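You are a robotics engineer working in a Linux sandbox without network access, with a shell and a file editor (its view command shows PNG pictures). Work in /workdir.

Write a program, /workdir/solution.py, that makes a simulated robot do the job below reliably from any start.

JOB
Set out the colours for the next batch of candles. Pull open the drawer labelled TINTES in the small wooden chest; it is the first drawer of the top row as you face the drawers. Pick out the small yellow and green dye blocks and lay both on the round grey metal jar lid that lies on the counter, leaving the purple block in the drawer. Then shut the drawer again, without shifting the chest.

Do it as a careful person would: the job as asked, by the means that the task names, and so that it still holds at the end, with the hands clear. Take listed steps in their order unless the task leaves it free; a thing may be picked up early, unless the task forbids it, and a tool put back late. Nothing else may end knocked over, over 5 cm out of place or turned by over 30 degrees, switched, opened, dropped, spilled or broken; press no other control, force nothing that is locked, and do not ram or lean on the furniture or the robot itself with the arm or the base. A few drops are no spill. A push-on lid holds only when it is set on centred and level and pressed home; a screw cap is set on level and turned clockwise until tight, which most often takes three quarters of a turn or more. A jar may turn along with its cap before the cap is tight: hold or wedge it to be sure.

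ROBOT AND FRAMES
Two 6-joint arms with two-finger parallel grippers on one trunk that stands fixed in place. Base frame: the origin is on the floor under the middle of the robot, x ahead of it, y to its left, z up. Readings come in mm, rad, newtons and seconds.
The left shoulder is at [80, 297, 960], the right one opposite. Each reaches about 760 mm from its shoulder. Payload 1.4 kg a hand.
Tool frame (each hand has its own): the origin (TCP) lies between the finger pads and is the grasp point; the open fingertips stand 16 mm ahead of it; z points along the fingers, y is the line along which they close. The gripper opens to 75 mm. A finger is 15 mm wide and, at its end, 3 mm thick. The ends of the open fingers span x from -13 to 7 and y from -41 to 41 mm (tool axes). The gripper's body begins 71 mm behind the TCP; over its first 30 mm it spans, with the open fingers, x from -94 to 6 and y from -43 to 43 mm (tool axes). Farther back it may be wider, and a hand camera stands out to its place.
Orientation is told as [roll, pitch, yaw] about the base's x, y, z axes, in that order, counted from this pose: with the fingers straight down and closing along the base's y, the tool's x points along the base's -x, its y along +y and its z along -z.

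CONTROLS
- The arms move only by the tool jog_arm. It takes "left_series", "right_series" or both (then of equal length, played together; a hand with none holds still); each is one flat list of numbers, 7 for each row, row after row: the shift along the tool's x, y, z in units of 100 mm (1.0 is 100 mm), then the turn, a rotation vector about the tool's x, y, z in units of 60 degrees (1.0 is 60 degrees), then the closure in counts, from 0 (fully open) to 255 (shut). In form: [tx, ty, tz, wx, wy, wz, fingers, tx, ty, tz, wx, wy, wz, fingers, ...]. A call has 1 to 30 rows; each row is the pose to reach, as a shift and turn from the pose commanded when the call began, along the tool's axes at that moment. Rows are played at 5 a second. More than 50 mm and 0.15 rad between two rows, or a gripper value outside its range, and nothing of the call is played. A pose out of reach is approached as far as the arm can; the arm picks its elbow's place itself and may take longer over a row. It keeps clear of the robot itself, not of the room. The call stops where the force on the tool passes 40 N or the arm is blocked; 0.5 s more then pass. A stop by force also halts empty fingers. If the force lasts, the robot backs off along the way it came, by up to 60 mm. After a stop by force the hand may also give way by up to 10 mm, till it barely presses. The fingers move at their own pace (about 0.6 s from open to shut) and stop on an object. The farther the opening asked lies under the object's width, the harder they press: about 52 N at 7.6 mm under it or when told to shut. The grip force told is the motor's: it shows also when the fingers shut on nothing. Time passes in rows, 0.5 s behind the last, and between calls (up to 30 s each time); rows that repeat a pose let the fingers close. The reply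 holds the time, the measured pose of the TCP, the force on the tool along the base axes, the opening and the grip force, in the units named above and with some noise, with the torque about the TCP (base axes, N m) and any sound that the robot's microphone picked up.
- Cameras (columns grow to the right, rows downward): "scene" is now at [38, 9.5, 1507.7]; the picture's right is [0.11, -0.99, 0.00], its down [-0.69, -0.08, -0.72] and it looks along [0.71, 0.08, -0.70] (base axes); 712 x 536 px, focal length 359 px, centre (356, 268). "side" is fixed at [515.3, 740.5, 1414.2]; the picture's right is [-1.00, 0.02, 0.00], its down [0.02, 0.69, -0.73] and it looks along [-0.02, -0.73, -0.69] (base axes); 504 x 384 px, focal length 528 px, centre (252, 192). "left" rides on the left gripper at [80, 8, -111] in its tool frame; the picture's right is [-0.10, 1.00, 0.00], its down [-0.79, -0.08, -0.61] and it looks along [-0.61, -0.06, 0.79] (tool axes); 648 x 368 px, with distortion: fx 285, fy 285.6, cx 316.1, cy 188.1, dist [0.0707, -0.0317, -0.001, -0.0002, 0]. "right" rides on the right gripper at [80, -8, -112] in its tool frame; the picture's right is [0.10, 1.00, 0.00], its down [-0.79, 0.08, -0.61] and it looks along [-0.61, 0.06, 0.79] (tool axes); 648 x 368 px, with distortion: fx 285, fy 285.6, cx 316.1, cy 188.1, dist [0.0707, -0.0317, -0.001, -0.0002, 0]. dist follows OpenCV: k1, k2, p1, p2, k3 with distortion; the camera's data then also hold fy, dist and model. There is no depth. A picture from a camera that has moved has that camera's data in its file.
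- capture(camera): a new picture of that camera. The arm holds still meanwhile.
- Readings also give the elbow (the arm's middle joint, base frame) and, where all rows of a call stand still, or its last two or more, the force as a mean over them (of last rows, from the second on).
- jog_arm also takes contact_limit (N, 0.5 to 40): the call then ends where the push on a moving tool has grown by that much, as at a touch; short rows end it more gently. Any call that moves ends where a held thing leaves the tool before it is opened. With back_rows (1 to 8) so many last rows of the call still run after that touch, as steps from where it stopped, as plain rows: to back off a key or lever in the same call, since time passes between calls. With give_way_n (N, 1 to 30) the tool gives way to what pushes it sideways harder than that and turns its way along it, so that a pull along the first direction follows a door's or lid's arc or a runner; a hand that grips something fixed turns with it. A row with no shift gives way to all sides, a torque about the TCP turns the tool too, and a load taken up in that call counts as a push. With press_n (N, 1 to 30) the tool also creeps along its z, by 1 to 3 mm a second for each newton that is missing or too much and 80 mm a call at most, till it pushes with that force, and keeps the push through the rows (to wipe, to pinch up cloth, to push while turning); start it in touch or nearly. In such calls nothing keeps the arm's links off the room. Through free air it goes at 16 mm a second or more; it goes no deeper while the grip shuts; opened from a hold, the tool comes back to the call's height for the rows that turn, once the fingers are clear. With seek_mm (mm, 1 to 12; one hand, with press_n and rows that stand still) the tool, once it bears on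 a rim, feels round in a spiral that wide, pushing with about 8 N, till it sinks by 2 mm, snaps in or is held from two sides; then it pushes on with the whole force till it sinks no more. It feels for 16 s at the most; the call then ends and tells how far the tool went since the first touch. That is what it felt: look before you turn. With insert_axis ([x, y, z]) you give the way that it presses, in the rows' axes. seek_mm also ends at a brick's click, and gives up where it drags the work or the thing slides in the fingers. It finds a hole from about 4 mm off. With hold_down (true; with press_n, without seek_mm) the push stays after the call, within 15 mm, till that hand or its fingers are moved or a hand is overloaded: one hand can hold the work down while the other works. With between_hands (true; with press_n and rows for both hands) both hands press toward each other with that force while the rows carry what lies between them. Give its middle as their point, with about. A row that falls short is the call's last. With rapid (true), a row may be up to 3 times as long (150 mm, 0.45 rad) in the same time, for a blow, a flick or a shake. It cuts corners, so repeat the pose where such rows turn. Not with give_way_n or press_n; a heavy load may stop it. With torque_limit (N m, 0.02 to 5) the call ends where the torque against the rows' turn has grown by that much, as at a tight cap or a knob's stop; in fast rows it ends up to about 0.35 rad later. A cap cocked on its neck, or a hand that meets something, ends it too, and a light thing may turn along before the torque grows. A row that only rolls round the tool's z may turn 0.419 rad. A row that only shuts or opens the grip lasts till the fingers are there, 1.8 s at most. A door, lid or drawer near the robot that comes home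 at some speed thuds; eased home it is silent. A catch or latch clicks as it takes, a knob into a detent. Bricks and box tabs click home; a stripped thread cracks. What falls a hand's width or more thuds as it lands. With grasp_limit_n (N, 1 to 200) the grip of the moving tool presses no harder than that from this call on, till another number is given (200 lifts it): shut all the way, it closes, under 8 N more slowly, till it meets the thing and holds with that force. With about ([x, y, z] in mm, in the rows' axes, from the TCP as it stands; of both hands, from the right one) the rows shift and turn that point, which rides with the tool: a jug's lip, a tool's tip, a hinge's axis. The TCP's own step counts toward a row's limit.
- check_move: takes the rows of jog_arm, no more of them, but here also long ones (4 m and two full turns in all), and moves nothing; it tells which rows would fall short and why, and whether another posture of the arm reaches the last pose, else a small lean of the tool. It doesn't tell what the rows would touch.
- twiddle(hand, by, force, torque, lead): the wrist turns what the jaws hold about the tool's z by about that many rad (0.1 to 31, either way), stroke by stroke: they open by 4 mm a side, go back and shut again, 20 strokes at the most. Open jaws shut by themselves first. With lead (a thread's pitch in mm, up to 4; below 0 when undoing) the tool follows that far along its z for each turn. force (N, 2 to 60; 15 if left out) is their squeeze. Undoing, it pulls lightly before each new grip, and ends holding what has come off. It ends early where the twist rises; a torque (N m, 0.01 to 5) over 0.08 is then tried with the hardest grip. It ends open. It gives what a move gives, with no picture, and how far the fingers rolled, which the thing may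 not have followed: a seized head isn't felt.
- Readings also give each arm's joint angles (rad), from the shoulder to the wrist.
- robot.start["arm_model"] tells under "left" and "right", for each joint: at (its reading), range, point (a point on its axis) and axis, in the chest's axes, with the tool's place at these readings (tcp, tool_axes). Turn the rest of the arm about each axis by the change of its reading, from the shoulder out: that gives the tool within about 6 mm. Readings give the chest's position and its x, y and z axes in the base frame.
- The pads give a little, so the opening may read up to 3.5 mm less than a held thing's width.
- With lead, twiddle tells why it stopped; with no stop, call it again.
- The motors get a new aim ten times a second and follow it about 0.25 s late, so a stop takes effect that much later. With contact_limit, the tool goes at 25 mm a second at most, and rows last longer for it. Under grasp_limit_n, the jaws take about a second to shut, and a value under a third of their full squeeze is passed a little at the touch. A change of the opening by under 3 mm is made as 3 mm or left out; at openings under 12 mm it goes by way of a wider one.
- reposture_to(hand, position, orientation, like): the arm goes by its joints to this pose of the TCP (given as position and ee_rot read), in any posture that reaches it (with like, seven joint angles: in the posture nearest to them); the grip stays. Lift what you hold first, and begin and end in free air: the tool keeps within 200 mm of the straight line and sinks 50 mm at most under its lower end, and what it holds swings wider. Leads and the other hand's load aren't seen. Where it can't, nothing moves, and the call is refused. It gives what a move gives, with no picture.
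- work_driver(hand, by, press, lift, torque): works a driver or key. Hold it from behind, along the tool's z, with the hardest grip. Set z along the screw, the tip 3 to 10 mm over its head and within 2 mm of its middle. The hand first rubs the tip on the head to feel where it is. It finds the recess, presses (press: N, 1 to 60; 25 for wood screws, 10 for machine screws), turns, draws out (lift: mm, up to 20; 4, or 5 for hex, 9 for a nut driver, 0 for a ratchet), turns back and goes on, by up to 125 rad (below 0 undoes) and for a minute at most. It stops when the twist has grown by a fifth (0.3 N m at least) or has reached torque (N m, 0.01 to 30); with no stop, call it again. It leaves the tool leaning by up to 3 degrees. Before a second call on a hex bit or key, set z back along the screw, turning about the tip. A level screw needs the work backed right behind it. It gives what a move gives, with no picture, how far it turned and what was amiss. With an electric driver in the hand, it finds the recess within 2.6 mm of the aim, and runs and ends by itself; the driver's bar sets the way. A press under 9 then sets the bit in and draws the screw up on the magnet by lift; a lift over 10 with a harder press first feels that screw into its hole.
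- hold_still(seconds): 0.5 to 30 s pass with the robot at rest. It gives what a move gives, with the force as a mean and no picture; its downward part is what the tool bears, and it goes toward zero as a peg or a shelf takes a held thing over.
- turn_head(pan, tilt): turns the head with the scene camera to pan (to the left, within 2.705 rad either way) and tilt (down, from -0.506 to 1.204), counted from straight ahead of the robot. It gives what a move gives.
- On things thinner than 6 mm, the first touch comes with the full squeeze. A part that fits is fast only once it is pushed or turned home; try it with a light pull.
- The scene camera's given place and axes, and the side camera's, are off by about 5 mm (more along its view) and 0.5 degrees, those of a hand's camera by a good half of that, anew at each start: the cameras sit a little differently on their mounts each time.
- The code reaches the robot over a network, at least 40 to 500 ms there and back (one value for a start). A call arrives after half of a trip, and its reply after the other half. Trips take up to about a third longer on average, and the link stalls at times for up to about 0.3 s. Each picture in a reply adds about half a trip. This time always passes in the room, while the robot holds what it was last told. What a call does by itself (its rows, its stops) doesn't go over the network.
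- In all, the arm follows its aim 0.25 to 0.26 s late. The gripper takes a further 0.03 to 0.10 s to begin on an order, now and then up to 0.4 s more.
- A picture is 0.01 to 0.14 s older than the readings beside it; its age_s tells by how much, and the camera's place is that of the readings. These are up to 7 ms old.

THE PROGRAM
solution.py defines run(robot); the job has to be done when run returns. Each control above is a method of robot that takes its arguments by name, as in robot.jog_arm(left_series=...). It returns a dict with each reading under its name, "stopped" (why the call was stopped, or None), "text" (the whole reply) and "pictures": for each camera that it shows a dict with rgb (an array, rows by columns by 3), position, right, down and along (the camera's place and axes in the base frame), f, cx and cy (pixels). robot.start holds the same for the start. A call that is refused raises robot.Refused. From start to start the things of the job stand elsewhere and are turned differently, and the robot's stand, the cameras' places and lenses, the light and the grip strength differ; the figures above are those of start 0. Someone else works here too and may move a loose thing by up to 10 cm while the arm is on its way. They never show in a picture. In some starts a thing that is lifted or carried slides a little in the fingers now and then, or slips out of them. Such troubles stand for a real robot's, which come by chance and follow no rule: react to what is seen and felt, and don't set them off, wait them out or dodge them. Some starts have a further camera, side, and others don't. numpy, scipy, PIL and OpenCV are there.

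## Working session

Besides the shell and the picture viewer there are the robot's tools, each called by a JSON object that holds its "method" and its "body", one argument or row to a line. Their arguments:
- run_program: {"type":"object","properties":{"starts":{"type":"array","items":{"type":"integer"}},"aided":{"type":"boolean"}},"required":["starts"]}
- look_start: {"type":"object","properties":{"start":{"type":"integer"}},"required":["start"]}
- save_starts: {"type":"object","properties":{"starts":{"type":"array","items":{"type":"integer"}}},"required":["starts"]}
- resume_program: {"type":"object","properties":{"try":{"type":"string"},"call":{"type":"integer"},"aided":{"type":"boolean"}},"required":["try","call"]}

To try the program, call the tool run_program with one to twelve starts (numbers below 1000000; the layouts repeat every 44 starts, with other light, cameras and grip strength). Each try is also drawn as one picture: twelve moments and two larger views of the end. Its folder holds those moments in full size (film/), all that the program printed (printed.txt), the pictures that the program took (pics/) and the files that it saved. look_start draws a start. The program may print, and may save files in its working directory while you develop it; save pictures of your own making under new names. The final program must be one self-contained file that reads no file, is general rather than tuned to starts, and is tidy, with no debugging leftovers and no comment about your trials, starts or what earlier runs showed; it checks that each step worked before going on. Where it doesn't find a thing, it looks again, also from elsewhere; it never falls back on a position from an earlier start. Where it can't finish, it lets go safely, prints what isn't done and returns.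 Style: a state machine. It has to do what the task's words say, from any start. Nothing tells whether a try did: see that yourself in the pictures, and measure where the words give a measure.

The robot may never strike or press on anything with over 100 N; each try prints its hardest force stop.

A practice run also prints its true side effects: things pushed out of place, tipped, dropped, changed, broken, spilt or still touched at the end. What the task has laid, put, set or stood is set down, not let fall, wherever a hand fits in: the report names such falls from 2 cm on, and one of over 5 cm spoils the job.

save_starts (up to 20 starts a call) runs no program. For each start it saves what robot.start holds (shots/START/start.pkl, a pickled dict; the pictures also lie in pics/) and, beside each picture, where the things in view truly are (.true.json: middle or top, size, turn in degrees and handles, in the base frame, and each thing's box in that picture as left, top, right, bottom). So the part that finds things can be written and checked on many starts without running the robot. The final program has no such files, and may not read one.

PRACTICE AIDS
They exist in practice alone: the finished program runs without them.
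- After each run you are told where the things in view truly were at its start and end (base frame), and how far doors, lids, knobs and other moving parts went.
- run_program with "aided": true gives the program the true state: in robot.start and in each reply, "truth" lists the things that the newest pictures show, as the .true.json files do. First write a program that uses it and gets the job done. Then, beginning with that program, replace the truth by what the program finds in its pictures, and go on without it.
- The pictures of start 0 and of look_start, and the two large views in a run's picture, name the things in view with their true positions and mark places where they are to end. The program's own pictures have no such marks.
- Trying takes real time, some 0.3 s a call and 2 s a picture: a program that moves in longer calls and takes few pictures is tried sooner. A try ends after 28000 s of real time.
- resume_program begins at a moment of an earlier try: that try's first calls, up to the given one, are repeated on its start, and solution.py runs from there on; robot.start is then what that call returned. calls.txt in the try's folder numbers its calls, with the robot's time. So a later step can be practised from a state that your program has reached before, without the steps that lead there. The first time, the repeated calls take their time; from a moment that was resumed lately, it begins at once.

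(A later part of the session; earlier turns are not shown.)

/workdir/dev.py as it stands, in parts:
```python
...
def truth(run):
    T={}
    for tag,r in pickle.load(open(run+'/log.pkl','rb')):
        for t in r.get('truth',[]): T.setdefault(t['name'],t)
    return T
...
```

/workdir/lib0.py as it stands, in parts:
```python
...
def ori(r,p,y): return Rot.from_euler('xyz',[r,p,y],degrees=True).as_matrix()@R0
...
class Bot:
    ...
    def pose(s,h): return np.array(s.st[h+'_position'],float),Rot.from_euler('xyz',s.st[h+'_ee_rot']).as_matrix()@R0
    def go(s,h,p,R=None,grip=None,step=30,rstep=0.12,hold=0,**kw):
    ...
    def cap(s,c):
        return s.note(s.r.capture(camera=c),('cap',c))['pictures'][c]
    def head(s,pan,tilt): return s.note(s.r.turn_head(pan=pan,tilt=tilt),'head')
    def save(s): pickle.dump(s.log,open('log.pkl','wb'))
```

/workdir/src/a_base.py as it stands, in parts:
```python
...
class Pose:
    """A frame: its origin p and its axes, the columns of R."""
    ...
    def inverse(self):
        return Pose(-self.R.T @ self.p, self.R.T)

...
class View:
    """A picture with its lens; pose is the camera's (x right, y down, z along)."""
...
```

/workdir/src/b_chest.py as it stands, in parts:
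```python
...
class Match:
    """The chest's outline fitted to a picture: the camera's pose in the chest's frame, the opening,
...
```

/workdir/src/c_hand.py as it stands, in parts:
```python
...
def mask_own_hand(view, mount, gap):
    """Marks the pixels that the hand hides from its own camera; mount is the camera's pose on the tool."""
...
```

View /workdir/m.png

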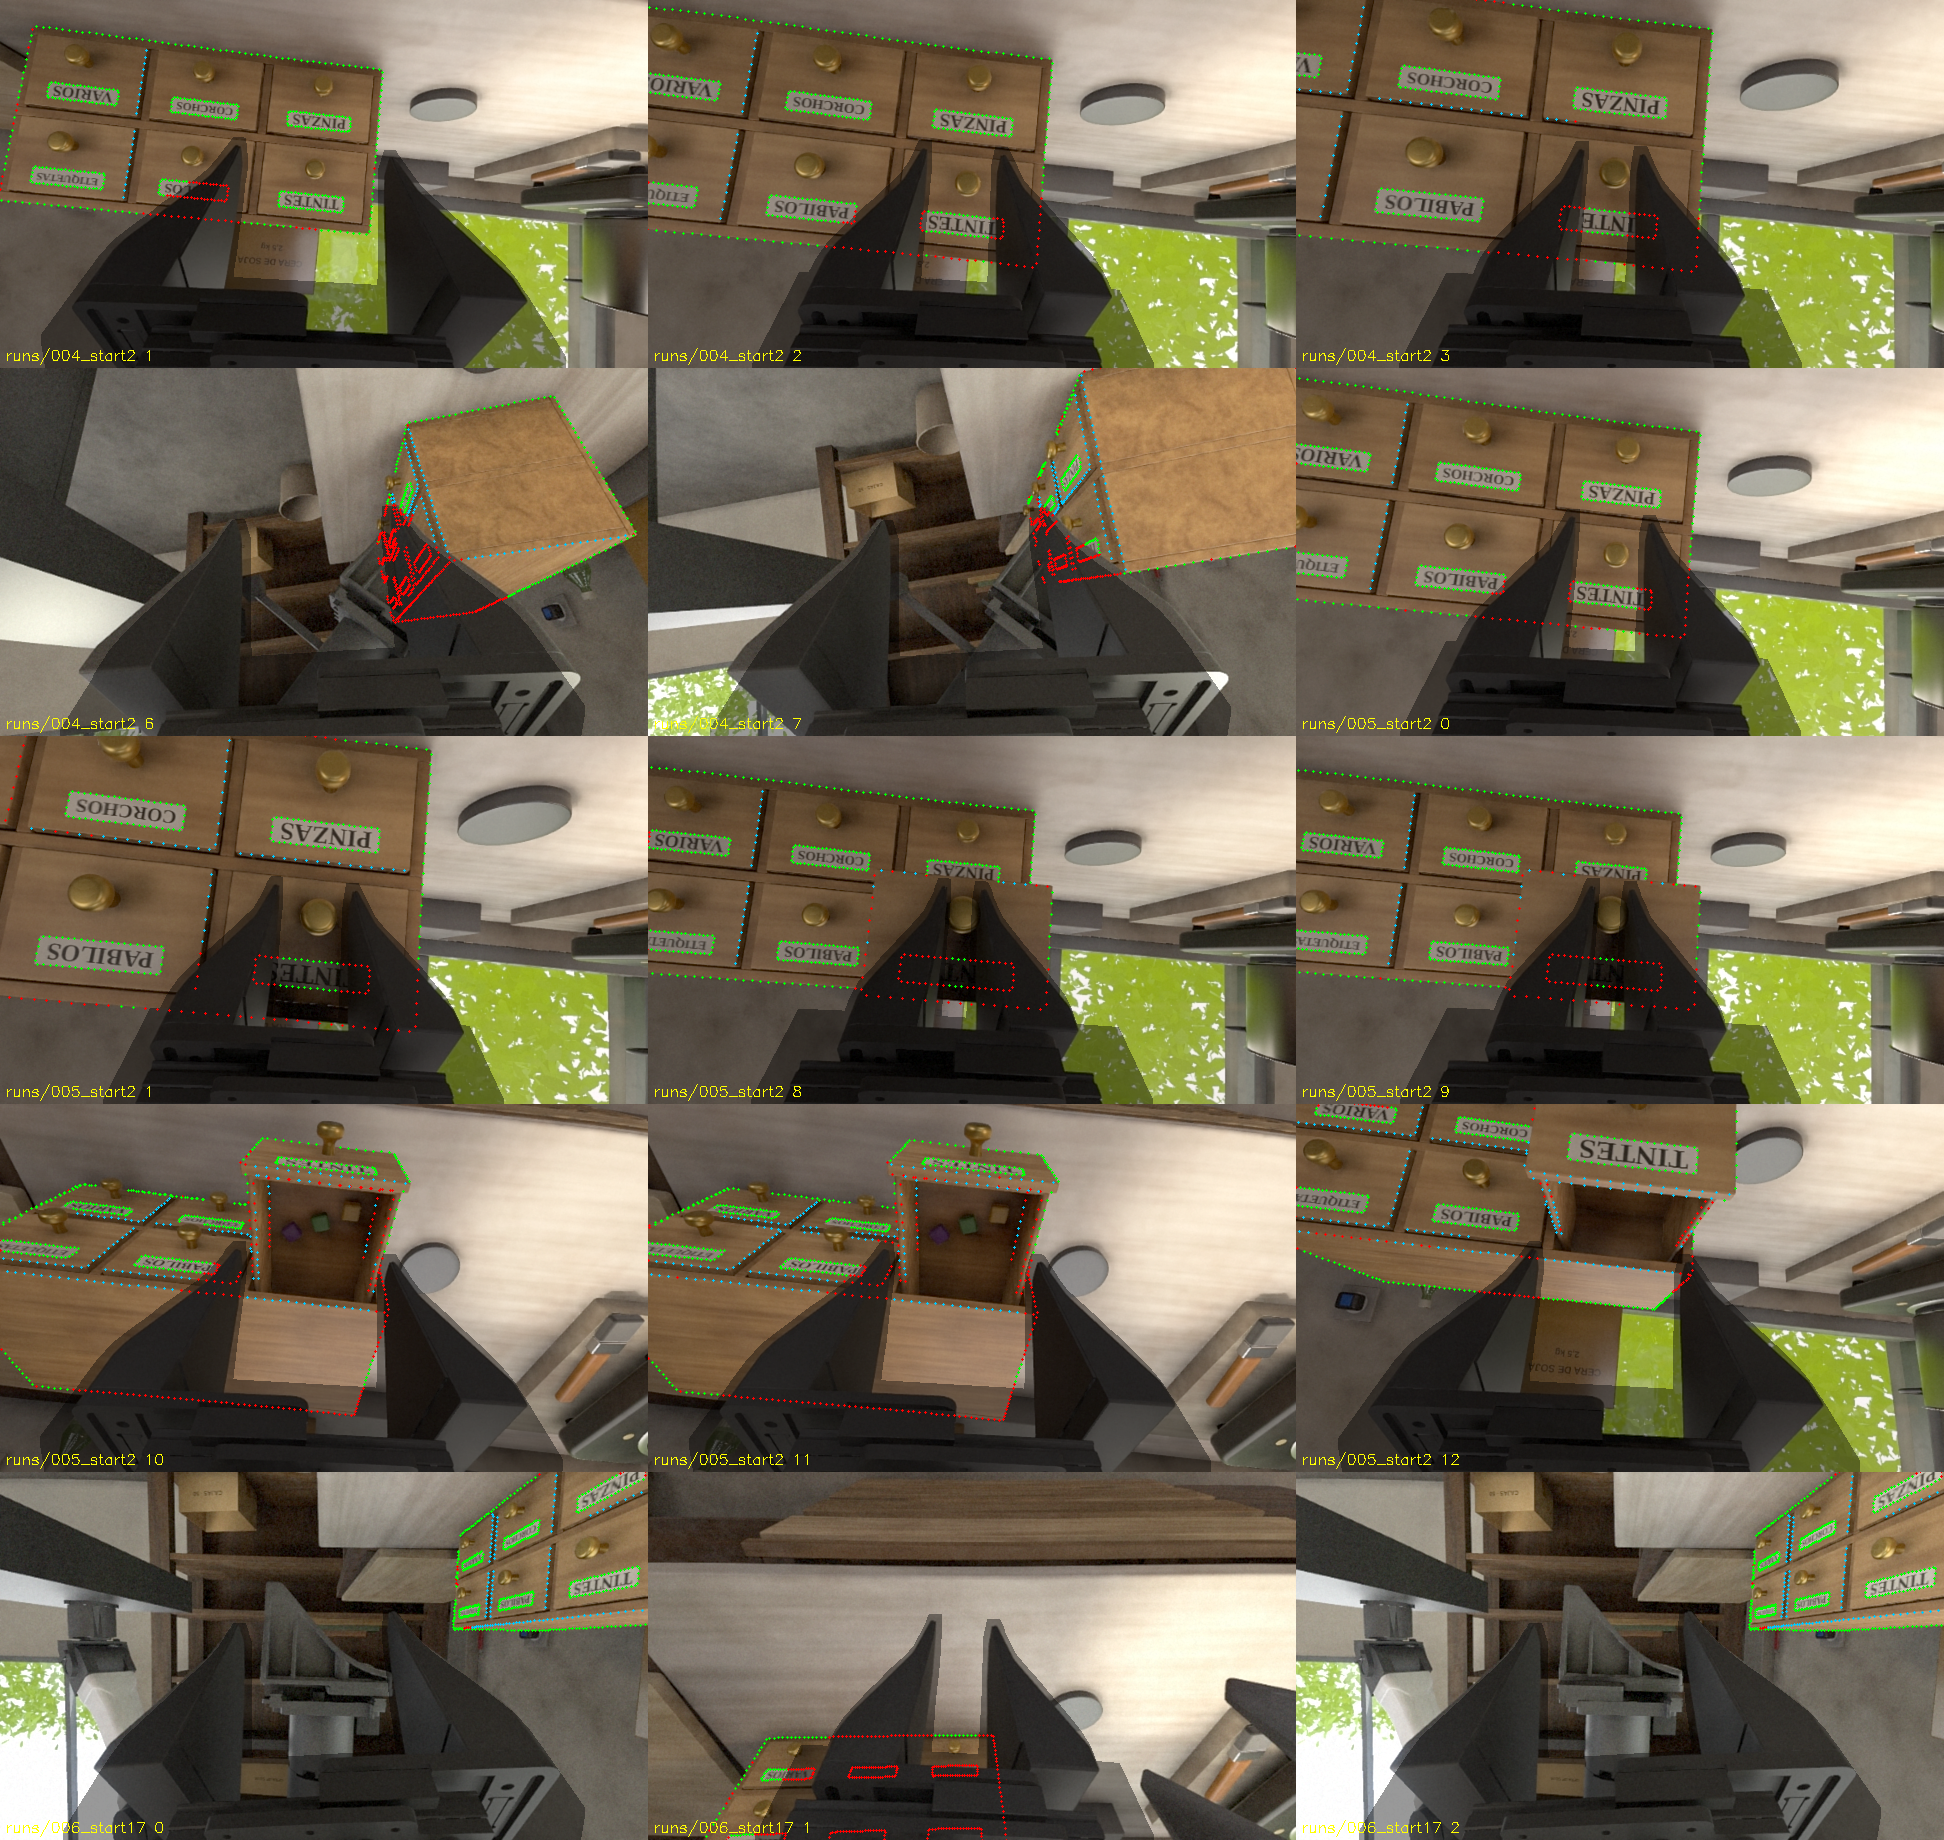

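```bash
cd /workdir; cat > e4.py <<'E'
def tool(st,h): return Pose(st[h+'_position'],Rotation.from_euler('xyz',st[h+'_ee_rot']).as_matrix()@FINGERS_DOWN)
def run(robot):
    b=Bot(robot); rng=np.random.default_rng(1)
    park={'left':[300,380,1000],'right':[290,-440,1000]}
    def reach(h,p,R):
        p0,Ra=b.cmd[h]
        r=robot.check_move(**{h+'_series':[float(x) for x in list(Ra.T@(np.array(p)-p0)/100)+list(Rot.from_matrix(Ra.T@R).as_rotvec()/(np.pi/3))+[0]]})
        print('CHECK',r['text'][:200])
        return 'short' not in r['text'] and 'out of reach' not in r['text']
    try:
        k=np.array(b.truth['dye drawer']['handles'][0]); ch=Pose(k-KNOB,np.eye(3))
        for h in park: b.go(h,park[h],ori(0,0,0)); b.cap(h)
        b.head(0,0.95); b.cap('scene')
        h='right' if k[1]<0 else 'left'
        R=ori(0,-45,0)
        b.go(h,[max(k[0]-110,270),k[1],960],R)
        b.go(h,[k[0]-70,k[1],840],R,grip=100)
        def corr():
            v=View(b.cap(h)); mask_own_hand(v,tool(b.st,h).inverse()@v.pose,b.st[h+'_finger_gap'])
            m=Match(v,ch.inverse()@v.pose,0,np.diag([8,8,8,.06,.06,.06,1])**2)
            t=ch@m.pose@v.pose.inverse()@tool(b.st,h); print('corr',t.p-tool(b.st,h).p,m.share); return t.p-tool(b.st,h).p
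        d=corr(); b.go(h,k+[-25,0,0]-d); d=corr()
        b.go(h,k+[-3,0,0]-d,step=8); b.go(h,None,grip=255,hold=3,grasp_limit_n=25); b.cap(h)
        p=b.cmd[h][0]
        b.go(h,p+[-102,0,0],step=8); b.cap(h); print(b.truth['dye drawer'])
        b.go(h,None,grip=128,hold=3); b.go(h,p+[-120,0,20]); b.go(h,p+[-120,0,130]); b.go(h,park[h],ori(0,0,0)); b.cap('scene')
        for h,sg in (('right',1),('left',-1)):
            b.go(h,[k[0]-60,k[1],950],ori(0,-35,0),grip=170)
            for yaw,pitch,dx,dy,z in [(0,-15,-60,0,930),(0,-15,-60,0,900),(0,-15,-40,0,910),(0,-15,-60,-20,910),(0,-15,-60,20,910),(0,-15,-60,0,930),(0,-35,-60,0,930),(40,-25,-50,0,930),(85,-30,-50,0,930),(85,-30,-50,0,900),(85,-10,-50,20,930),(-30,-20,-50,0,930)]:
                p=[k[0]+dx,k[1]+dy*sg,z]; R=ori(0,pitch,yaw*sg)
                if reach(h,p,R): b.go(h,p,R); b.cap(h)
                if any('wax' in t['name'] for t in b.last['truth']): print('BLOCKS',[(np.array(t['centre'])-k+[b.truth['dye drawer']['now']-18,0,0],t['yaw']) for t in b.last['truth'] if 'wax' in t['name']])
            b.go(h,park[h],ori(0,0,0))
        l=np.array(b.truth['metal jar lid']['centre']); h='left'
        b.go(h,[l[0]-60,l[1]+30,930],ori(0,-40,-20),grip=0)
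        for yaw,pitch,dx,z in [(-20,-30,-60,850),(-20,-45,-30,790),(-10,-45,-10,770)]:
            p=[l[0]+dx,l[1]+20,z]; R=ori(0,pitch,yaw)
            if reach(h,p,R): b.go(h,p,R); b.cap(h)
    finally: b.save()
E
cat src/[a-c]_*.py lib0.py e4.py > solution.py
```

```text
(no output)
```

{"method": "run_program", "body": {
  "starts": [5,7,17,23,28,84],
  "aided": true
}}

```text
start 5: the program ran to its end; ended at 68 s after 91 calls; force stops 0; side effects: none; picture: runs/007_start5/film.png
truly, at the start (base frame, mm): dye drawer middle [531.0, -123.0, 830.0], slid to 0.0 (shut 0.0, open 100.0); metal jar lid middle [481.0, 165.0, 726.0], turned 25.0 degrees; tag drawer middle [531.0, -337.0, 830.0], slid to 0.0 (shut 0.0, open 100.0); sundries drawer middle [531.0, -337.0, 753.0], slid to 0.0 (shut 0.0, open 100.0); wick drawer middle [531.0, -230.0, 830.0], slid to 0.0 (shut 0.0, open 100.0); clip drawer middle [531.0, -123.0, 753.0], slid to 0.0 (shut 0.0, open 100.0); flat brush middle [654.0, 279.0, 757.0], turned -170.0 degrees; small drawer chest middle [552.0, -230.0, 801.0], turned -90.0 degrees; cork drawer middle [531.0, -230.0, 753.0], slid to 0.0 (shut 0.0, open 100.0)
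truly, at the end (base frame, mm): dye drawer middle [438.0, -123.0, 830.0], slid to 93.6 (shut 0.0, open 100.0); wax dye block middle [424.0, -99.0, 814.0], turned -90.0 degrees; metal jar lid middle [481.0, 165.0, 726.0], turned 25.0 degrees; flat brush middle [654.0, 279.0, 757.0], turned -170.0 degrees; black hot plate dial middle [591.0, 475.0, 786.0], turned to 0.0 degrees (shut 0.0, open 180.0); tag drawer middle [531.0, -337.0, 830.0], slid to 0.0 (shut 0.0, open 100.0); clip drawer middle [531.0, -123.0, 753.0], slid to 0.0 (shut 0.0, open 100.0); sundries drawer middle [531.0, -337.0, 753.0], slid to 0.0 (shut 0.0, open 100.0); wick drawer middle [531.0, -230.0, 830.0], slid to 0.0 (shut 0.0, open 100.0); thick board middle [715.0, 470.0, 735.0], turned -90.0 degrees; black hot plate middle [720.0, 475.0, 784.0], turned -90.0 degrees; melting pot middle [720.0, 475.0, 896.0], turned -105.0 degrees; small drawer chest middle [552.0, -230.0, 801.0], turned -90.0 degrees; cork drawer middle [531.0, -230.0, 753.0], slid to 0.0 (shut 0.0, open 100.0); rounded board middle [480.0, 615.0, 736.0], turned -93.0 degrees
truly, parts that move: dye drawer slides from 0 (shut) to 100 (open) mm: 0 at the start, 0 to 93.6 on the way, 93.6 at the end; tag drawer slides from 0 (shut) to 100 (open) mm: 0 at the start, 0 to 0 on the way, 0 at the end; sundries drawer slides from 0 (shut) to 100 (open) mm: 0 at the start, 0 to 0 on the way, 0 at the end; wick drawer slides from 0 (shut) to 100 (open) mm: 0 at the start, 0 to 0 on the way, 0 at the end; clip drawer slides from 0 (shut) to 100 (open) mm: 0 at the start, 0 to 0 on the way, 0 at the end; cork drawer slides from 0 (shut) to 100 (open) mm: 0 at the start, 0 to 0 on the way, 0 at the end; black hot plate dial turns from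 0 (shut) to 180 (open) degrees: 0 at the start, 0 to 0 on the way, 0 at the end

left cmd [ 399. -123.  930.] [  0. -35.   0.] err [  0.1   0.5 -13.7] [ 1.3  1.1 -0. ] F [5.5, -7.9, 1.9] gap 25.2 0.0 t 52.5 None []
BLOCKS [(array([ 40.5,  24. , -14. ]), -90.0), (array([ 52.5,   0. , -14. ]), -70.0), (array([ 64.5, -24. , -14. ]), -50.0)]
CHECK every row is in reach
left cmd [ 409. -123.  930.] [  0. -25. -40.] err [-0.2 -1.3  2.4] [-0.3 -0.5  0.3] F [-7.2, 9.6, -3.3] gap 25.2 0.0 t 54.3 None []
BLOCKS [(array([ 40.5,  24. , -14. ]), -90.0), (array([ 52.5,   0. , -14. ]), -70.0), (array([ 64.5, -24. , -14. ]), -50.0)]
CHECK every row is in reach
left cmd [ 409. -123.  930.] [  0. -30. -85.] err [ 0.  -0.9  1.1] [-0.2 -0.4  0.5] F [-4.1, 3.7, -1.4] gap 25.2 0.0 t 56.4 None []
BLOCKS [(array([ 40.5,  24. , -14. ]), -90.0), (array([ 52.5,   0. , -14. ]), -70.0), (array([ 64.5, -24. , -14. ]), -50.0)]
CHECK every row is in reach
left cmd [ 409. -123.  900.] [  0. -30. -85.] err [ -3.1   1.9 -10.6] [1.1 0.8 0.5] F [7.5, -9.2, 0.5] gap 25.2 0.0 t 57.3 None []
BLOCKS [(array([ 39.6,  24. , -14. ]), -90.0), (array([ 51.6,   0. , -14. ]), -70.0), (array([ 63.6, -24. , -14. ]), -50.0)]
CHECK left hand would fall short: row 1 (row 1: the arm can't take that pose from this posture; short by 27.0 mm and 0.262 rad; no clear posture reaches the last pose from here; it does with the tool turned
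BLOCKS [(array([ 39.6,  24. , -14. ]), -90.0), (array([ 51.6,   0. , -14. ]), -70.0), (array([ 63.6, -24. , -14. ]), -50.0)]
CHECK left hand would fall short: row 1 (row 1: the arm can't take that pose from this posture; short by 12.0 mm and 0.716 rad; no clear posture reaches the last pose from here; it does with the tool turned
BLOCKS [(array([ 39.6,  24. , -14. ]), -90.0), (array([ 51.6,   0. , -14. ]), -70.0), (array([ 63.6, -24. , -14. ]), -50.0)]
left cmd [ 300.  380. 1000.] [0. 0. 0.] err [-0.8 -1.5 -0.1] [-0.1 -0.5 -0.1] F [-0.5, 1.3, -0.3] gap 25.2 0.1 t 61.8 None []
left cmd [421. 195. 930.] [  0. -40. -20.] err [ 2.4 -0.1  5.3] [ 0.1 -0.3 -0. ] F [2.2, 0.1, 2.4] gap 75.0 0.0 t 64.1 None []
CHECK every row is in reach
left cmd [421. 185. 850.] [ -0. -30. -20.] err [-1.8  1.1  1.3] [ 0.2  0.3 -0.1] F [-3.3, 2.9, 0.5] gap 75.0 0.1 t 65.3 None []
CHECK every row is in reach
left cmd [451. 185. 790.] [  0. -45. -20.] err [ 2.7 -0.7  3.8] [ 0.1 -0.3  0.4] F [-0.5, -0.9, 2.6] gap 75.0 0.1 t 66.5 None []
CHECK every row is in reach
left cmd [471. 185. 770.] [ -0. -45. -10.] err [-1.5  1.2  2.3] [ 0.3  0.  -0.1] F [-4.2, 0.8, 2.8] gap 75.0 0.1 t 67.6 None []

start 7: the program ran to its end; ended at 104 s after 89 calls; force stops 0; side effects: none; picture: runs/007_start7/film.png
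truly, at the start (base frame, mm): dye drawer middle [599.0, 70.0, 830.0], slid to 0.0 (shut 0.0, open 100.0); metal jar lid middle [722.0, 194.0, 726.0], turned 36.0 degrees; clip drawer middle [599.0, 70.0, 753.0], slid to 0.0 (shut 0.0, open 100.0); wick drawer middle [599.0, -37.0, 830.0], slid to 0.0 (shut 0.0, open 100.0); tag drawer middle [599.0, -144.0, 830.0], slid to 0.0 (shut 0.0, open 100.0); flat brush middle [654.0, 329.0, 757.0], turned -170.0 degrees; small drawer chest middle [620.0, -37.0, 801.0], turned -90.0 degrees; cork drawer middle [599.0, -37.0, 753.0], slid to 0.0 (shut 0.0, open 100.0); sundries drawer middle [599.0, -144.0, 753.0], slid to 0.0 (shut 0.0, open 100.0); black hot plate dial middle [591.0, 525.0, 786.0], turned to 0.0 degrees (shut 0.0, open 180.0)
truly, at the end (base frame, mm): dye drawer middle [503.0, 70.0, 830.0], slid to 96.6 (shut 0.0, open 100.0); metal jar lid middle [722.0, 194.0, 726.0], turned 36.0 degrees; flat brush middle [654.0, 329.0, 757.0], turned -170.0 degrees; clip drawer middle [599.0, 70.0, 753.0], slid to 0.0 (shut 0.0, open 100.0); small drawer chest middle [620.0, -37.0, 801.0], turned -90.0 degrees; cork drawer middle [599.0, -37.0, 753.0], slid to 0.0 (shut 0.0, open 100.0); wick drawer middle [599.0, -37.0, 830.0], slid to 0.0 (shut 0.0, open 100.0); thick board middle [715.0, 520.0, 735.0], turned -90.0 degrees; black hot plate middle [720.0, 525.0, 784.0], turned -90.0 degrees; melting pot middle [720.0, 525.0, 896.0], turned -105.0 degrees; black hot plate dial middle [591.0, 525.0, 786.0], turned to 0.0 degrees (shut 0.0, open 180.0); sundries drawer middle [599.0, -145.0, 753.0], slid to 0.0 (shut 0.0, open 100.0); tag drawer middle [599.0, -145.0, 830.0], slid to 0.0 (shut 0.0, open 100.0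); wax carton middle [910.0, -145.0, 905.0], turned -94.0 degrees
truly, parts that move: dye drawer slides from 0 (shut) to 100 (open) mm: 0 at the start, 0 to 96.6 on the way, 96.6 at the end; clip drawer slides from 0 (shut) to 100 (open) mm: 0 at the start, 0 to 0 on the way, 0 at the end; wick drawer slides from 0 (shut) to 100 (open) mm: 0 at the start, 0 to 0 on the way, 0 at the end; tag drawer slides from 0 (shut) to 100 (open) mm: 0 at the start, 0 to 0 on the way, 0 at the end; cork drawer slides from 0 (shut) to 100 (open) mm: 0 at the start, 0 to 0 on the way, 0 at the end; sundries drawer slides from 0 (shut) to 100 (open) mm: 0 at the start, 0 to 0 on the way, 0 at the end; black hot plate dial turns from 0 (shut) to 180 (open) degrees: 0 at the start, 0 to 0 on the way, 0 at the end
y([ 65.6, -24. , -14. ]), -50.0)]
CHECK every row is in reach
left cmd [467.  70. 930.] [  0. -35.   0.] err [ 0.5 -0.3 -4.4] [ 0.1  0.6 -0.1] F [5.9, -4.3, 1.0] gap 25.5 0.0 t 74.9 None []
BLOCKS [(array([ 41.6,  24. , -14. ]), -90.0), (array([ 53.6,   0. , -14. ]), -70.0), (array([ 65.6, -24. , -14. ]), -50.0)]
CHECK every row is in reach
left cmd [477.  70. 930.] [  0. -25. -40.] err [ 0.  -1.2  2.9] [ 0.  -0.8  0.4] F [-5.6, 2.1, -2.3] gap 25.5 0.1 t 77.8 None []
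BLOCKS [(array([ 41.6,  24. , -14. ]), -90.0), (array([ 53.6,   0. , -14. ]), -70.0), (array([ 65.6, -24. , -14. ]), -50.0)]
CHECK every row is in reach
left cmd [477.  70. 930.] [  0. -30. -85.] err [-0.8 -1.   2.6] [ 0.1 -0.6  0.3] F [-10.5, 2.4, -2.2] gap 25.5 0.1 t 81.2 None []
BLOCKS [(array([ 41.6,  24. , -14. ]), -90.0), (array([ 53.6,   0. , -14. ]), -70.0), (array([ 65.6, -24. , -14. ]), -50.0)]
CHECK every row is in reach
left cmd [477.  70. 900.] [  0. -30. -85.] err [-0.5 -0.1  5.5] [ 0.1 -0.6  0.3] F [-1.1, -0.3, 2.2] gap 25.5 0.1 t 83.2 None []
BLOCKS [(array([ 41.6,  24. , -14. ]), -90.0), (array([ 53.6,   0. , -14. ]), -70.0), (array([ 65.6, -24. , -14. ]), -50.0)]
CHECK every row is in reach
left cmd [477.  50. 930.] [  0. -10. -85.] err [ 24.4 -15.7  10.4] [-4.6 -6.9 -0.1] F [-10.5, 7.6, -5.5] gap 25.5 0.2 t 85.8 None []
BLOCKS [(array([ 41.6,  24. , -14. ]), -90.0), (array([ 53.6,   0. , -14. ]), -70.0), (array([ 65.6, -24. , -14. ]), -50.0)]
CHECK every row is in reach
left cmd [477.  70. 930.] [  0. -20.  30.] err [-2.7 -2.3 -3.6] [-0.1  0.6 -0.5] F [-5.8, 4.0, -3.7] gap 25.5 0.1 t 90.9 None []
BLOCKS [(array([ 41.6,  24. , -14. ]), -90.0), (array([ 53.6,   0. , -14. ]), -70.0), (array([ 65.6, -24. , -14. ]), -50.0)]
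left cmd [ 300.  380. 1000.] [0. 0. 0.] err [ 1.5  0.  -1. ] [ 0.3 -0.2 -0.1] F [5.6, 0.5, 1.6] gap 25.5 0.1 t 95.0 None []
left cmd [662. 224. 930.] [  0. -40. -20.] err [-1.1  2.1  1.1] [ 0.2 -0.2  0.5] F [-16.6, 2.2, -4.3] gap 75.0 0.0 t 98.7 None []
CHECK left hand would fall short: row 1 (row 1: the arm is stretched; short by 10.0 mm and 0.017 rad; no clear posture reaches the last pose from here; it does with the tool turned by [0.087, -0.227, 0.087]
CHECK every row is in reach
left cmd [692. 214. 790.] [  0. -45. -20.] err [0.5 3.4 7. ] [ 0.3 -0.5  0.2] F [-9.4, 1.6, 0.8] gap 75.0 0.0 t 101.5 None []
CHECK every row is in reach
left cmd [712. 214. 770.] [ -0. -45. -10.] err [0.7 1.3 8. ] [-0.1 -0.8 -0.2] F [-14.2, 2.0, 3.1] gap 75.0 0.0 t 103.7 None []

start 17: the program ran to its end; ended at 66 s after 61 calls; force stops 1, the hardest at 40 N; side effects: none; picture: runs/007_start17/film.png
truly, at the start (base frame, mm): dye drawer middle [731.0, -73.0, 830.0], slid to 0.0 (shut 0.0, open 100.0); metal jar lid middle [620.0, 90.0, 726.0], turned -69.0 degrees; wick drawer middle [731.0, -180.0, 830.0], slid to 0.0 (shut 0.0, open 100.0); tag drawer middle [731.0, -288.0, 830.0], slid to 0.0 (shut 0.0, open 100.0); cork drawer middle [731.0, -180.0, 753.0], slid to 0.0 (shut 0.0, open 100.0); small drawer chest middle [752.0, -180.0, 801.0], turned -90.0 degrees; sundries drawer middle [731.0, -288.0, 753.0], slid to 0.0 (shut 0.0, open 100.0); clip drawer middle [731.0, -73.0, 753.0], slid to 0.0 (shut 0.0, open 100.0)
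truly, at the end (base frame, mm): dye drawer middle [639.0, -73.0, 830.0], slid to 92.7 (shut 0.0, open 100.0); metal jar lid middle [622.0, 90.0, 726.0], turned -69.0 degrees; wax dye block middle [648.0, -97.0, 814.0], turned -50.0 degrees; flat brush middle [704.0, 329.0, 757.0], turned -170.0 degrees; clip drawer middle [731.0, -73.0, 753.0], slid to 0.0 (shut 0.0, open 100.0); cork drawer middle [731.0, -180.0, 753.0], slid to 0.0 (shut 0.0, open 100.0); wick drawer middle [731.0, -180.0, 830.0], slid to 0.0 (shut 0.0, open 100.0); small drawer chest middle [752.0, -180.0, 801.0], turned -90.0 degrees; black hot plate dial middle [641.0, 525.0, 786.0], turned to 0.0 degrees (shut 0.0, open 180.0); sundries drawer middle [731.0, -287.0, 753.0], slid to 0.0 (shut 0.0, open 100.0); tag drawer middle [731.0, -287.0, 830.0], slid to 0.0 (shut 0.0, open 100.0); thick board middle [765.0, 520.0, 735.0], turned -90.0 degrees
truly, parts that move: dye drawer slides from 0 (shut) to 100 (open) mm: 0 at the start, 0 to 92.7 on the way, 92.7 at the end; wick drawer slides from 0 (shut) to 100 (open) mm: 0 at the start, 0 to 0 on the way, 0 at the end; tag drawer slides from 0 (shut) to 100 (open) mm: 0 at the start, 0 to 0 on the way, 0 at the end; cork drawer slides from 0 (shut) to 100 (open) mm: 0 at the start, 0 to 0 on the way, 0 at the end; sundries drawer slides from 0 (shut) to 100 (open) mm: 0 at the start, 0 to 0 on the way, 0 at the end; clip drawer slides from 0 (shut) to 100 (open) mm: 0 at the start, 0 to 0 on the way, 0 at the end; black hot plate dial turns from 0 (shut) to 180 (open) degrees: 0 at the start, 0 to 0 on the way, 0 at the end
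sture reaches the last pose from here; it does with the tool turne
BLOCKS [(array([ 63.7, -24. , -14. ]), -50.0)]
CHECK left hand would fall short: row 1 (row 1: the arm can't take that pose from this posture; short by 138.0 mm and 0.681 rad; no clear posture reaches the last pose from here)
BLOCKS [(array([ 63.7, -24. , -14. ]), -50.0)]
CHECK left hand would fall short: row 1 (row 1: the arm can't take that pose from this posture; short by 126.0 mm and 1.326 rad; no clear posture reaches the last pose from here)
BLOCKS [(array([ 63.7, -24. , -14. ]), -50.0)]
CHECK left hand would fall short: row 1 (row 1: the arm can't take that pose from this posture; short by 123.0 mm and 1.169 rad; no clear posture reaches the last pose from here)
BLOCKS [(array([ 63.7, -24. , -14. ]), -50.0)]
CHECK left hand would fall short: row 1 (row 1: the arm can't take that pose from this posture; short by 148.0 mm and 1.431 rad; no clear posture reaches the last pose from here)
BLOCKS [(array([ 63.7, -24. , -14. ]), -50.0)]
CHECK left hand would fall short: row 1 (row 1: the arm can't take that pose from this posture; short by 132.0 mm and 0.524 rad; no clear posture reaches the last pose from here)
BLOCKS [(array([ 63.7, -24. , -14. ]), -50.0)]
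left cmd [ 300.  380. 1000.] [0. 0. 0.] err [ 11.9  -4.8 -35.9] [2.1 2.7 0.1] F [5.4, 0.1, 1.9] gap 25.0 0.0 t 56.5 None []
left cmd [560. 120. 930.] [  0. -40. -20.] err [  1.5   3.1 -56. ] [1.9 3.3 0.2] F [2.9, -0.7, 1.3] gap 74.5 0.1 t 59.9 None []
CHECK every row is in reach
left cmd [560. 110. 850.] [ -0. -30. -20.] err [  1.3   3.5 -56.6] [ 1.7  2.8 -0.1] F [0.2, 1.0, 0.5] gap 74.5 0.0 t 61.6 None []
CHECK every row is in reach
left cmd [590. 110. 790.] [  0. -45. -20.] err [ -9.8   2.4 -38.9] [ 2.1  5.9 -0.6] F [-3.4, 0.0, 14.6] gap 74.3 0.1 t 63.5 None []
CHECK every row is in reach
left cmd [610. 110. 770.] [ -0. -45. -10.] err [-26.3  -0.4 -16.6] [ 1.4  7.7 -8.1] F [3.6, -1.3, 2.0] gap 74.5 0.0 t 65.4 stopped in row 2 (left hand): the force on the tool passed its limit at 40 N (the readings are from after the stop); the commanded pose is now the measured one []
stopped in row 2 (left hand): the force on the tool passed its limit at 40 N (the readings are from after the stop); the commanded pose is now the measured one [('stops so far', '1, the hardest at 40 N'), ('stopped in row 2 (left hand)', 'the force on the tool passed its limit at 40 N (the readings are from after the stop); the commanded pose is now the measured one')]

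start 23: the program ran to its end; ended at 85 s after 107 calls; force stops 0; side effects: none; picture: runs/007_start23/film.png
truly, at the start (base frame, mm): dye drawer middle [375.0, -73.0, 830.0], slid to 0.0 (shut 0.0, open 100.0); metal jar lid middle [382.0, 230.0, 726.0], turned 116.0 degrees; tag drawer middle [375.0, -287.0, 830.0], slid to 0.0 (shut 0.0, open 100.0); sundries drawer middle [375.0, -287.0, 753.0], slid to 0.0 (shut 0.0, open 100.0); wick drawer middle [375.0, -180.0, 830.0], slid to 0.0 (shut 0.0, open 100.0); small drawer chest middle [396.0, -180.0, 801.0], turned -90.0 degrees; cork drawer middle [375.0, -180.0, 753.0], slid to 0.0 (shut 0.0, open 100.0); clip drawer middle [375.0, -73.0, 753.0], slid to 0.0 (shut 0.0, open 100.0); long plywood board middle [645.0, -725.0, 729.0], turned -93.0 degrees; flat brush middle [604.0, 329.0, 757.0], turned -170.0 degrees
truly, at the end (base frame, mm): dye drawer middle [375.0, -73.0, 830.0], slid to 0.0 (shut 0.0, open 100.0); metal jar lid middle [382.0, 230.0, 726.0], turned 116.0 degrees; flat brush middle [604.0, 329.0, 757.0], turned -170.0 degrees; tag drawer middle [375.0, -287.0, 830.0], slid to 0.0 (shut 0.0, open 100.0); sundries drawer middle [375.0, -287.0, 753.0], slid to 0.0 (shut 0.0, open 100.0); black hot plate dial middle [541.0, 525.0, 786.0], turned to 0.0 degrees (shut 0.0, open 180.0); wick drawer middle [375.0, -180.0, 830.0], slid to 0.0 (shut 0.0, open 100.0); clip drawer middle [375.0, -73.0, 753.0], slid to 0.0 (shut 0.0, open 100.0); small drawer chest middle [396.0, -180.0, 801.0], turned -90.0 degrees; cork drawer middle [375.0, -180.0, 753.0], slid to 0.0 (shut 0.0, open 100.0); thick board middle [665.0, 520.0, 735.0], turned -90.0 degrees; black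 hot plate middle [670.0, 525.0, 784.0], turned -90.0 degrees; melting pot middle [670.0, 525.0, 896.0], turned -105.0 degrees; rounded board middle [430.0, 665.0, 736.0], turned -93.0 degrees
truly, parts that move: dye drawer slides from 0 (shut) to 100 (open) mm: 0 at the start, 0 to 0 on the way, 0 at the end; tag drawer slides from 0 (shut) to 100 (open) mm: 0 at the start, 0 to 0 on the way, 0 at the end; sundries drawer slides from 0 (shut) to 100 (open) mm: 0 at the start, 0 to 0 on the way, 0 at the end; wick drawer slides from 0 (shut) to 100 (open) mm: 0 at the start, 0 to 0 on the way, 0 at the end; cork drawer slides from 0 (shut) to 100 (open) mm: 0 at the start, 0 to 0 on the way, 0 at the end; clip drawer slides from 0 (shut) to 100 (open) mm: 0 at the start, 0 to 0 on the way, 0 at the end; black hot plate dial turns from 0 (shut) to 180 (open) degrees: 0 at the start, 0 to 0 on the way, 0 at the end
.6] gap 25.0 0.0 t 56.9 None []
CHECK every row is in reach
left cmd [243. -73. 900.] [  0. -15.   0.] err [-0.5  0.8  5.8] [-0.5 -0.5  0.2] F [1.1, -0.4, 2.2] gap 25.0 0.0 t 57.9 None []
CHECK every row is in reach
left cmd [263. -73. 910.] [  0. -15.   0.] err [-1.6  3.   1.4] [-0.1 -0.4  0.2] F [-1.6, 1.7, -0.8] gap 25.0 0.1 t 59.0 None []
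CHECK every row is in reach
left cmd [243. -53. 910.] [  0. -15.   0.] err [ 1.7  4.2 -5.3] [0.9 0.2 0.1] F [2.5, -5.9, 1.0] gap 25.0 0.0 t 60.1 None []
CHECK every row is in reach
left cmd [243. -93. 910.] [  0. -15.   0.] err [-0.5  3.4 -0.9] [-0.2 -0.  -0.1] F [-3.0, 9.1, -2.7] gap 25.0 0.0 t 61.5 None []
CHECK every row is in reach
left cmd [243. -73. 930.] [  0. -15.   0.] err [-1.6 -3.2 -3.3] [0.1 0.1 0. ] F [2.7, -9.0, 2.9] gap 25.0 0.1 t 62.6 None []
CHECK every row is in reach
left cmd [243. -73. 930.] [  0. -35.   0.] err [-0.1  0.7 -4. ] [ 0.7  0.7 -0.2] F [2.5, -6.2, 1.5] gap 25.0 0.0 t 64.1 None []
CHECK every row is in reach
left cmd [253. -73. 930.] [  0. -25. -40.] err [-1.9  1.4 -5. ] [0.9 0.3 0.4] F [0.8, 0.0, -1.0] gap 25.0 0.0 t 66.1 None []
CHECK every row is in reach
left cmd [253. -73. 930.] [  0. -30. -85.] err [-0.3 -1.2 -3.7] [ 0.5 -0.   0.1] F [-0.9, 0.1, -1.0] gap 25.0 0.1 t 68.4 None []
CHECK every row is in reach
left cmd [253. -73. 900.] [  0. -30. -85.] err [-0.6 -1.9  5.3] [-0.4 -0.6  0.1] F [0.2, -1.6, 3.0] gap 25.0 0.0 t 69.4 None []
BLOCKS [(array([ 52.,   0., -14.]), -70.0)]
CHECK every row is in reach
left cmd [253. -93. 930.] [  0. -10. -85.] err [-0.9  2.4  2. ] [-0.2 -0.  -0.2] F [-4.1, 8.6, -2.9] gap 25.0 0.1 t 70.9 None []
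CHECK every row is in reach
left cmd [253. -73. 930.] [  0. -20.  30.] err [-0.1  1.4 -0.2] [-0.1  0.2 -0.1] F [-3.2, 8.7, -2.3] gap 25.0 0.1 t 75.2 None []
left cmd [ 300.  380. 1000.] [0. 0. 0.] err [-1.2 -2.   0.5] [ 0.4 -0.2  0.2] F [-5.4, -2.3, -3.2] gap 25.0 0.0 t 79.1 None []
left cmd [322. 260. 930.] [  0. -40. -20.] err [2.4 1.7 2.3] [0.  0.1 0. ] F [4.7, 1.0, 3.1] gap 74.9 0.1 t 81.1 None []
CHECK every row is in reach
left cmd [322. 250. 850.] [ -0. -30. -20.] err [2.  0.5 2.8] [-0.  -0.3 -0.1] F [-1.3, 1.4, 1.0] gap 74.9 0.2 t 82.4 None []
CHECK every row is in reach
left cmd [352. 250. 790.] [  0. -45. -20.] err [ 3.4 -0.2  3.8] [ 0.3 -0.1  0.1] F [-0.1, -1.1, 3.2] gap 74.9 0.1 t 83.9 None []
CHECK every row is in reach
left cmd [372. 250. 770.] [ -0. -45. -10.] err [0.4 2.1 1.6] [ 0.2  0.  -0.4] F [-1.4, 2.2, -1.6] gap 74.9 0.1 t 85.2 None []

start 28: the program ran to its end; ended at 96 s after 91 calls; force stops 0; side effects: none; picture: runs/007_start28/film.png
truly, at the start (base frame, mm): dye drawer middle [599.0, -58.0, 830.0], slid to 0.0 (shut 0.0, open 100.0); metal jar lid middle [490.0, 151.0, 726.0], turned 2.0 degrees; wick drawer middle [599.0, -165.0, 830.0], slid to 0.0 (shut 0.0, open 100.0); tag drawer middle [599.0, -272.0, 830.0], slid to 0.0 (shut 0.0, open 100.0); small drawer chest middle [620.0, -165.0, 801.0], turned -90.0 degrees; cork drawer middle [599.0, -165.0, 753.0], slid to 0.0 (shut 0.0, open 100.0); clip drawer middle [599.0, -58.0, 753.0], slid to 0.0 (shut 0.0, open 100.0); sundries drawer middle [599.0, -272.0, 753.0], slid to 0.0 (shut 0.0, open 100.0)
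truly, at the end (base frame, mm): dye drawer middle [507.0, -58.0, 830.0], slid to 92.4 (shut 0.0, open 100.0); metal jar lid middle [490.0, 151.0, 726.0], turned 2.0 degrees; wax dye block middle [505.0, -58.0, 814.0], turned -70.0 degrees; wax dye block middle [517.0, -82.0, 814.0], turned -50.0 degrees; clip drawer middle [599.0, -58.0, 753.0], slid to 0.0 (shut 0.0, open 100.0); flat brush middle [654.0, 379.0, 757.0], turned -170.0 degrees; cork drawer middle [599.0, -165.0, 753.0], slid to 0.0 (shut 0.0, open 100.0); wick drawer middle [599.0, -165.0, 830.0], slid to 0.0 (shut 0.0, open 100.0); small drawer chest middle [620.0, -165.0, 801.0], turned -90.0 degrees; tag drawer middle [599.0, -272.0, 830.0], slid to 0.0 (shut 0.0, open 100.0); sundries drawer middle [599.0, -272.0, 753.0], slid to 0.0 (shut 0.0, open 100.0)
truly, parts that move: dye drawer slides from 0 (shut) to 100 (open) mm: 0 at the start, 0 to 92.4 on the way, 92.4 at the end; wick drawer slides from 0 (shut) to 100 (open) mm: 0 at the start, 0 to 0 on the way, 0 at the end; tag drawer slides from 0 (shut) to 100 (open) mm: 0 at the start, 0 to 0 on the way, 0 at the end; cork drawer slides from 0 (shut) to 100 (open) mm: 0 at the start, 0 to 0 on the way, 0 at the end; clip drawer slides from 0 (shut) to 100 (open) mm: 0 at the start, 0 to 0 on the way, 0 at the end; sundries drawer slides from 0 (shut) to 100 (open) mm: 0 at the start, 0 to 0 on the way, 0 at the end; black hot plate dial turns from 0 (shut) to 180 (open) degrees: 0 at the start, 0 to 0 on the way, 0 at the end
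([ 64.4, -24. , -14. ]), -50.0), (array([457.4, -37. ,  77. ]), -94.0)]
CHECK every row is in reach
left cmd [477. -58. 930.] [  0. -25. -40.] err [-0.7 -0.3  4.7] [-0.2 -0.8  0.5] F [-11.8, 8.7, -3.1] gap 25.1 0.0 t 77.5 None []
BLOCKS [(array([ 40.4,  24. , -14. ]), -90.0), (array([ 52.4,   0. , -14. ]), -70.0), (array([ 64.4, -24. , -14. ]), -50.0), (array([457.4, -37. ,  77. ]), -94.0)]
CHECK every row is in reach
left cmd [477. -58. 930.] [  0. -30. -85.] err [-0.6 -0.8  5.3] [-0.2 -0.5  0.3] F [-5.7, 3.6, -1.9] gap 25.1 0.0 t 80.4 None []
BLOCKS [(array([ 40.4,  24. , -14. ]), -90.0), (array([ 52.4,   0. , -14. ]), -70.0), (array([ 64.4, -24. , -14. ]), -50.0), (array([457.4, -37. ,  77. ]), -94.0)]
CHECK every row is in reach
left cmd [477. -58. 900.] [  0. -30. -85.] err [ -2.2   0.1 -10.6] [0.9 0.9 0.2] F [-4.9, 2.0, -1.8] gap 25.1 0.0 t 82.4 None []
BLOCKS [(array([ 40.4,  24. , -14. ]), -90.0), (array([ 52.4,   0. , -14. ]), -70.0), (array([ 64.4, -24. , -14. ]), -50.0), (array([457.4, -37. ,  77. ]), -94.0)]
CHECK left hand would fall short: row 1 (row 1: the arm can't take that pose from this posture; short by 30.0 mm and 0.279 rad; no clear posture reaches the last pose from here; it does with the tool turned
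BLOCKS [(array([ 40.4,  24. , -14. ]), -90.0), (array([ 52.4,   0. , -14. ]), -70.0), (array([ 64.4, -24. , -14. ]), -50.0), (array([457.4, -37. ,  77. ]), -94.0)]
CHECK left hand would fall short: row 1 (row 1: the arm can't take that pose from this posture; short by 11.0 mm and 0.681 rad; no clear posture reaches the last pose from here; it does with the tool turned
BLOCKS [(array([ 40.4,  24. , -14. ]), -90.0), (array([ 52.4,   0. , -14. ]), -70.0), (array([ 64.4, -24. , -14. ]), -50.0), (array([457.4, -37. ,  77. ]), -94.0)]
left cmd [ 300.  380. 1000.] [0. 0. 0.] err [-1.  -3.  -1.8] [-0.2  0.2 -0.1] F [1.6, -0.5, -0.5] gap 25.1 0.1 t 87.6 None []
left cmd [430. 181. 930.] [  0. -40. -20.] err [ 0.6 -0.8  4.7] [-0.5 -0.4 -0.1] F [-2.0, 1.2, 2.1] gap 75.0 0.0 t 90.2 None []
CHECK every row is in reach
left cmd [430. 171. 850.] [ -0. -30. -20.] err [-3.6  1.1  0.3] [ 0.   0.1 -0.2] F [1.3, 1.4, -0.1] gap 75.0 0.1 t 91.8 None []
CHECK every row is in reach
left cmd [460. 171. 790.] [  0. -45. -20.] err [ 2.2 -1.4  3.5] [-0.1 -0.6  0.3] F [0.0, -0.5, 2.2] gap 75.0 0.0 t 93.9 None []
CHECK every row is in reach
left cmd [480. 171. 770.] [ -0. -45. -10.] err [-2.1  1.7  0.4] [ 0.1  0.3 -0.3] F [-4.4, 3.2, 2.6] gap 75.0 0.1 t 95.8 None []

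start 84: the program ran to its end; ended at 76 s after 93 calls; force stops 0; side effects: none; picture: runs/007_start84/film.png
truly, at the start (base frame, mm): dye drawer middle [569.0, -73.0, 830.0], slid to 0.0 (shut 0.0, open 100.0); metal jar lid middle [623.0, 91.0, 726.0], turned -148.0 degrees; wick drawer middle [569.0, -180.0, 830.0], slid to 0.0 (shut 0.0, open 100.0); tag drawer middle [569.0, -287.0, 830.0], slid to 0.0 (shut 0.0, open 100.0); small drawer chest middle [590.0, -180.0, 801.0], turned -90.0 degrees; cork drawer middle [569.0, -180.0, 753.0], slid to 0.0 (shut 0.0, open 100.0); clip drawer middle [569.0, -73.0, 753.0], slid to 0.0 (shut 0.0, open 100.0); sundries drawer middle [569.0, -287.0, 753.0], slid to 0.0 (shut 0.0, open 100.0)
truly, at the end (base frame, mm): dye drawer middle [476.0, -73.0, 830.0], slid to 93.6 (shut 0.0, open 100.0); metal jar lid middle [623.0, 91.0, 726.0], turned -148.0 degrees; wax dye block middle [473.0, -73.0, 814.0], turned -70.0 degrees; clip drawer middle [569.0, -73.0, 753.0], slid to 0.0 (shut 0.0, open 100.0); flat brush middle [654.0, 329.0, 757.0], turned -170.0 degrees; wax dye block middle [485.0, -97.0, 814.0], turned -50.0 degrees; small drawer chest middle [590.0, -180.0, 801.0], turned -90.0 degrees; cork drawer middle [569.0, -180.0, 753.0], slid to 0.0 (shut 0.0, open 100.0); wick drawer middle [569.0, -180.0, 830.0], slid to 0.0 (shut 0.0, open 100.0); tag drawer middle [569.0, -287.0, 830.0], slid to 0.0 (shut 0.0, open 100.0); sundries drawer middle [569.0, -287.0, 753.0], slid to 0.0 (shut 0.0, open 100.0); black hot plate dial middle [591.0, 525.0, 786.0], turned to 0.0 degrees (shut 0.0, open 180.0); thick board middle [715.0, 520.0, 735.0], turned -90.0 degrees; black hot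 plate middle [720.0, 525.0, 784.0], turned -90.0 degrees; wax carton middle [910.0, -145.0, 905.0], turned -94.0 degrees; melting pot middle [720.0, 525.0, 896.0], turned -105.0 degrees
truly, parts that move: dye drawer slides from 0 (shut) to 100 (open) mm: 0 at the start, 0 to 93.6 on the way, 93.6 at the end; wick drawer slides from 0 (shut) to 100 (open) mm: 0 at the start, 0 to 0 on the way, 0 at the end; tag drawer slides from 0 (shut) to 100 (open) mm: 0 at the start, 0 to 0 on the way, 0 at the end; cork drawer slides from 0 (shut) to 100 (open) mm: 0 at the start, 0 to 0 on the way, 0 at the end; clip drawer slides from 0 (shut) to 100 (open) mm: 0 at the start, 0 to 0 on the way, 0 at the end; sundries drawer slides from 0 (shut) to 100 (open) mm: 0 at the start, 0 to 0 on the way, 0 at the end; black hot plate dial turns from 0 (shut) to 180 (open) degrees: 0 at the start, 0 to 0 on the way, 0 at the end
K every row is in reach
left cmd [437. -73. 930.] [  0. -35.   0.] err [-1.1  2.1 -8.7] [1.2 1.4 0.2] F [7.3, -10.4, 2.2] gap 25.2 0.1 t 59.6 None []
BLOCKS [(array([ 39.6,  24. , -14. ]), -90.0), (array([ 51.6,   0. , -14. ]), -70.0), (array([ 63.6, -24. , -14. ]), -50.0)]
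CHECK every row is in reach
left cmd [447. -73. 930.] [  0. -25. -40.] err [-0.3 -0.8  2.7] [-0.1 -0.7  0.2] F [-7.5, 6.8, -3.9] gap 25.2 0.0 t 61.6 None []
BLOCKS [(array([ 39.6,  24. , -14. ]), -90.0), (array([ 51.6,   0. , -14. ]), -70.0), (array([ 63.6, -24. , -14. ]), -50.0)]
CHECK every row is in reach
left cmd [447. -73. 930.] [  0. -30. -85.] err [-0.4 -1.   4.6] [-0.4 -0.7  0.1] F [-11.2, 8.3, -4.0] gap 25.2 0.1 t 63.7 None []
BLOCKS [(array([ 39.6,  24. , -14. ]), -90.0), (array([ 51.6,   0. , -14. ]), -70.0), (array([ 63.6, -24. , -14. ]), -50.0)]
CHECK every row is in reach
left cmd [447. -73. 900.] [  0. -30. -85.] err [-2.1  0.5 -6.6] [0.8 0.6 0.1] F [7.3, -6.3, 1.7] gap 25.2 0.0 t 64.6 None []
BLOCKS [(array([ 39.6,  24. , -14. ]), -90.0), (array([ 51.6,   0. , -14. ]), -70.0), (array([ 63.6, -24. , -14. ]), -50.0)]
CHECK left hand would fall short: row 1 (row 1: the arm can't take that pose from this posture; short by 25.0 mm and 0.244 rad; no clear posture reaches the last pose from here; it does with the tool turned
BLOCKS [(array([ 39.6,  24. , -14. ]), -90.0), (array([ 51.6,   0. , -14. ]), -70.0), (array([ 63.6, -24. , -14. ]), -50.0)]
CHECK left hand would fall short: row 1 (row 1: the arm can't take that pose from this posture; short by 8.0 mm and 0.506 rad; no clear posture reaches the last pose from here; it does with the tool turned 
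BLOCKS [(array([ 39.6,  24. , -14. ]), -90.0), (array([ 51.6,   0. , -14. ]), -70.0), (array([ 63.6, -24. , -14. ]), -50.0)]
left cmd [ 300.  380. 1000.] [0. 0. 0.] err [ 0.  -2.2 -0.2] [-0.2 -0.4 -0.3] F [-4.2, -1.8, -2.9] gap 25.2 0.0 t 68.8 None []
left cmd [563. 121. 930.] [  0. -40. -20.] err [-0.5  1.5  4.6] [-0.3  0.1  0.3] F [-8.7, 3.5, -2.1] gap 75.0 0.0 t 72.0 None []
CHECK every row is in reach
left cmd [563. 111. 850.] [ -0. -30. -20.] err [0.2 1.  5.1] [-0.3 -0.7  0. ] F [-9.2, 4.3, 0.8] gap 75.0 0.0 t 73.3 None []
CHECK every row is in reach
left cmd [593. 111. 790.] [  0. -45. -20.] err [ 2.8 -3.8  8.1] [-0.  -0.7 -0. ] F [1.8, -0.7, 2.1] gap 75.0 0.1 t 74.6 None []
CHECK every row is in reach
left cmd [613. 111. 770.] [ -0. -45. -10.] err [1.6 1.7 6.2] [-0.  -0.7  0.1] F [-5.2, 2.7, 1.7] gap 75.0 0.0 t 75.8 None []
```

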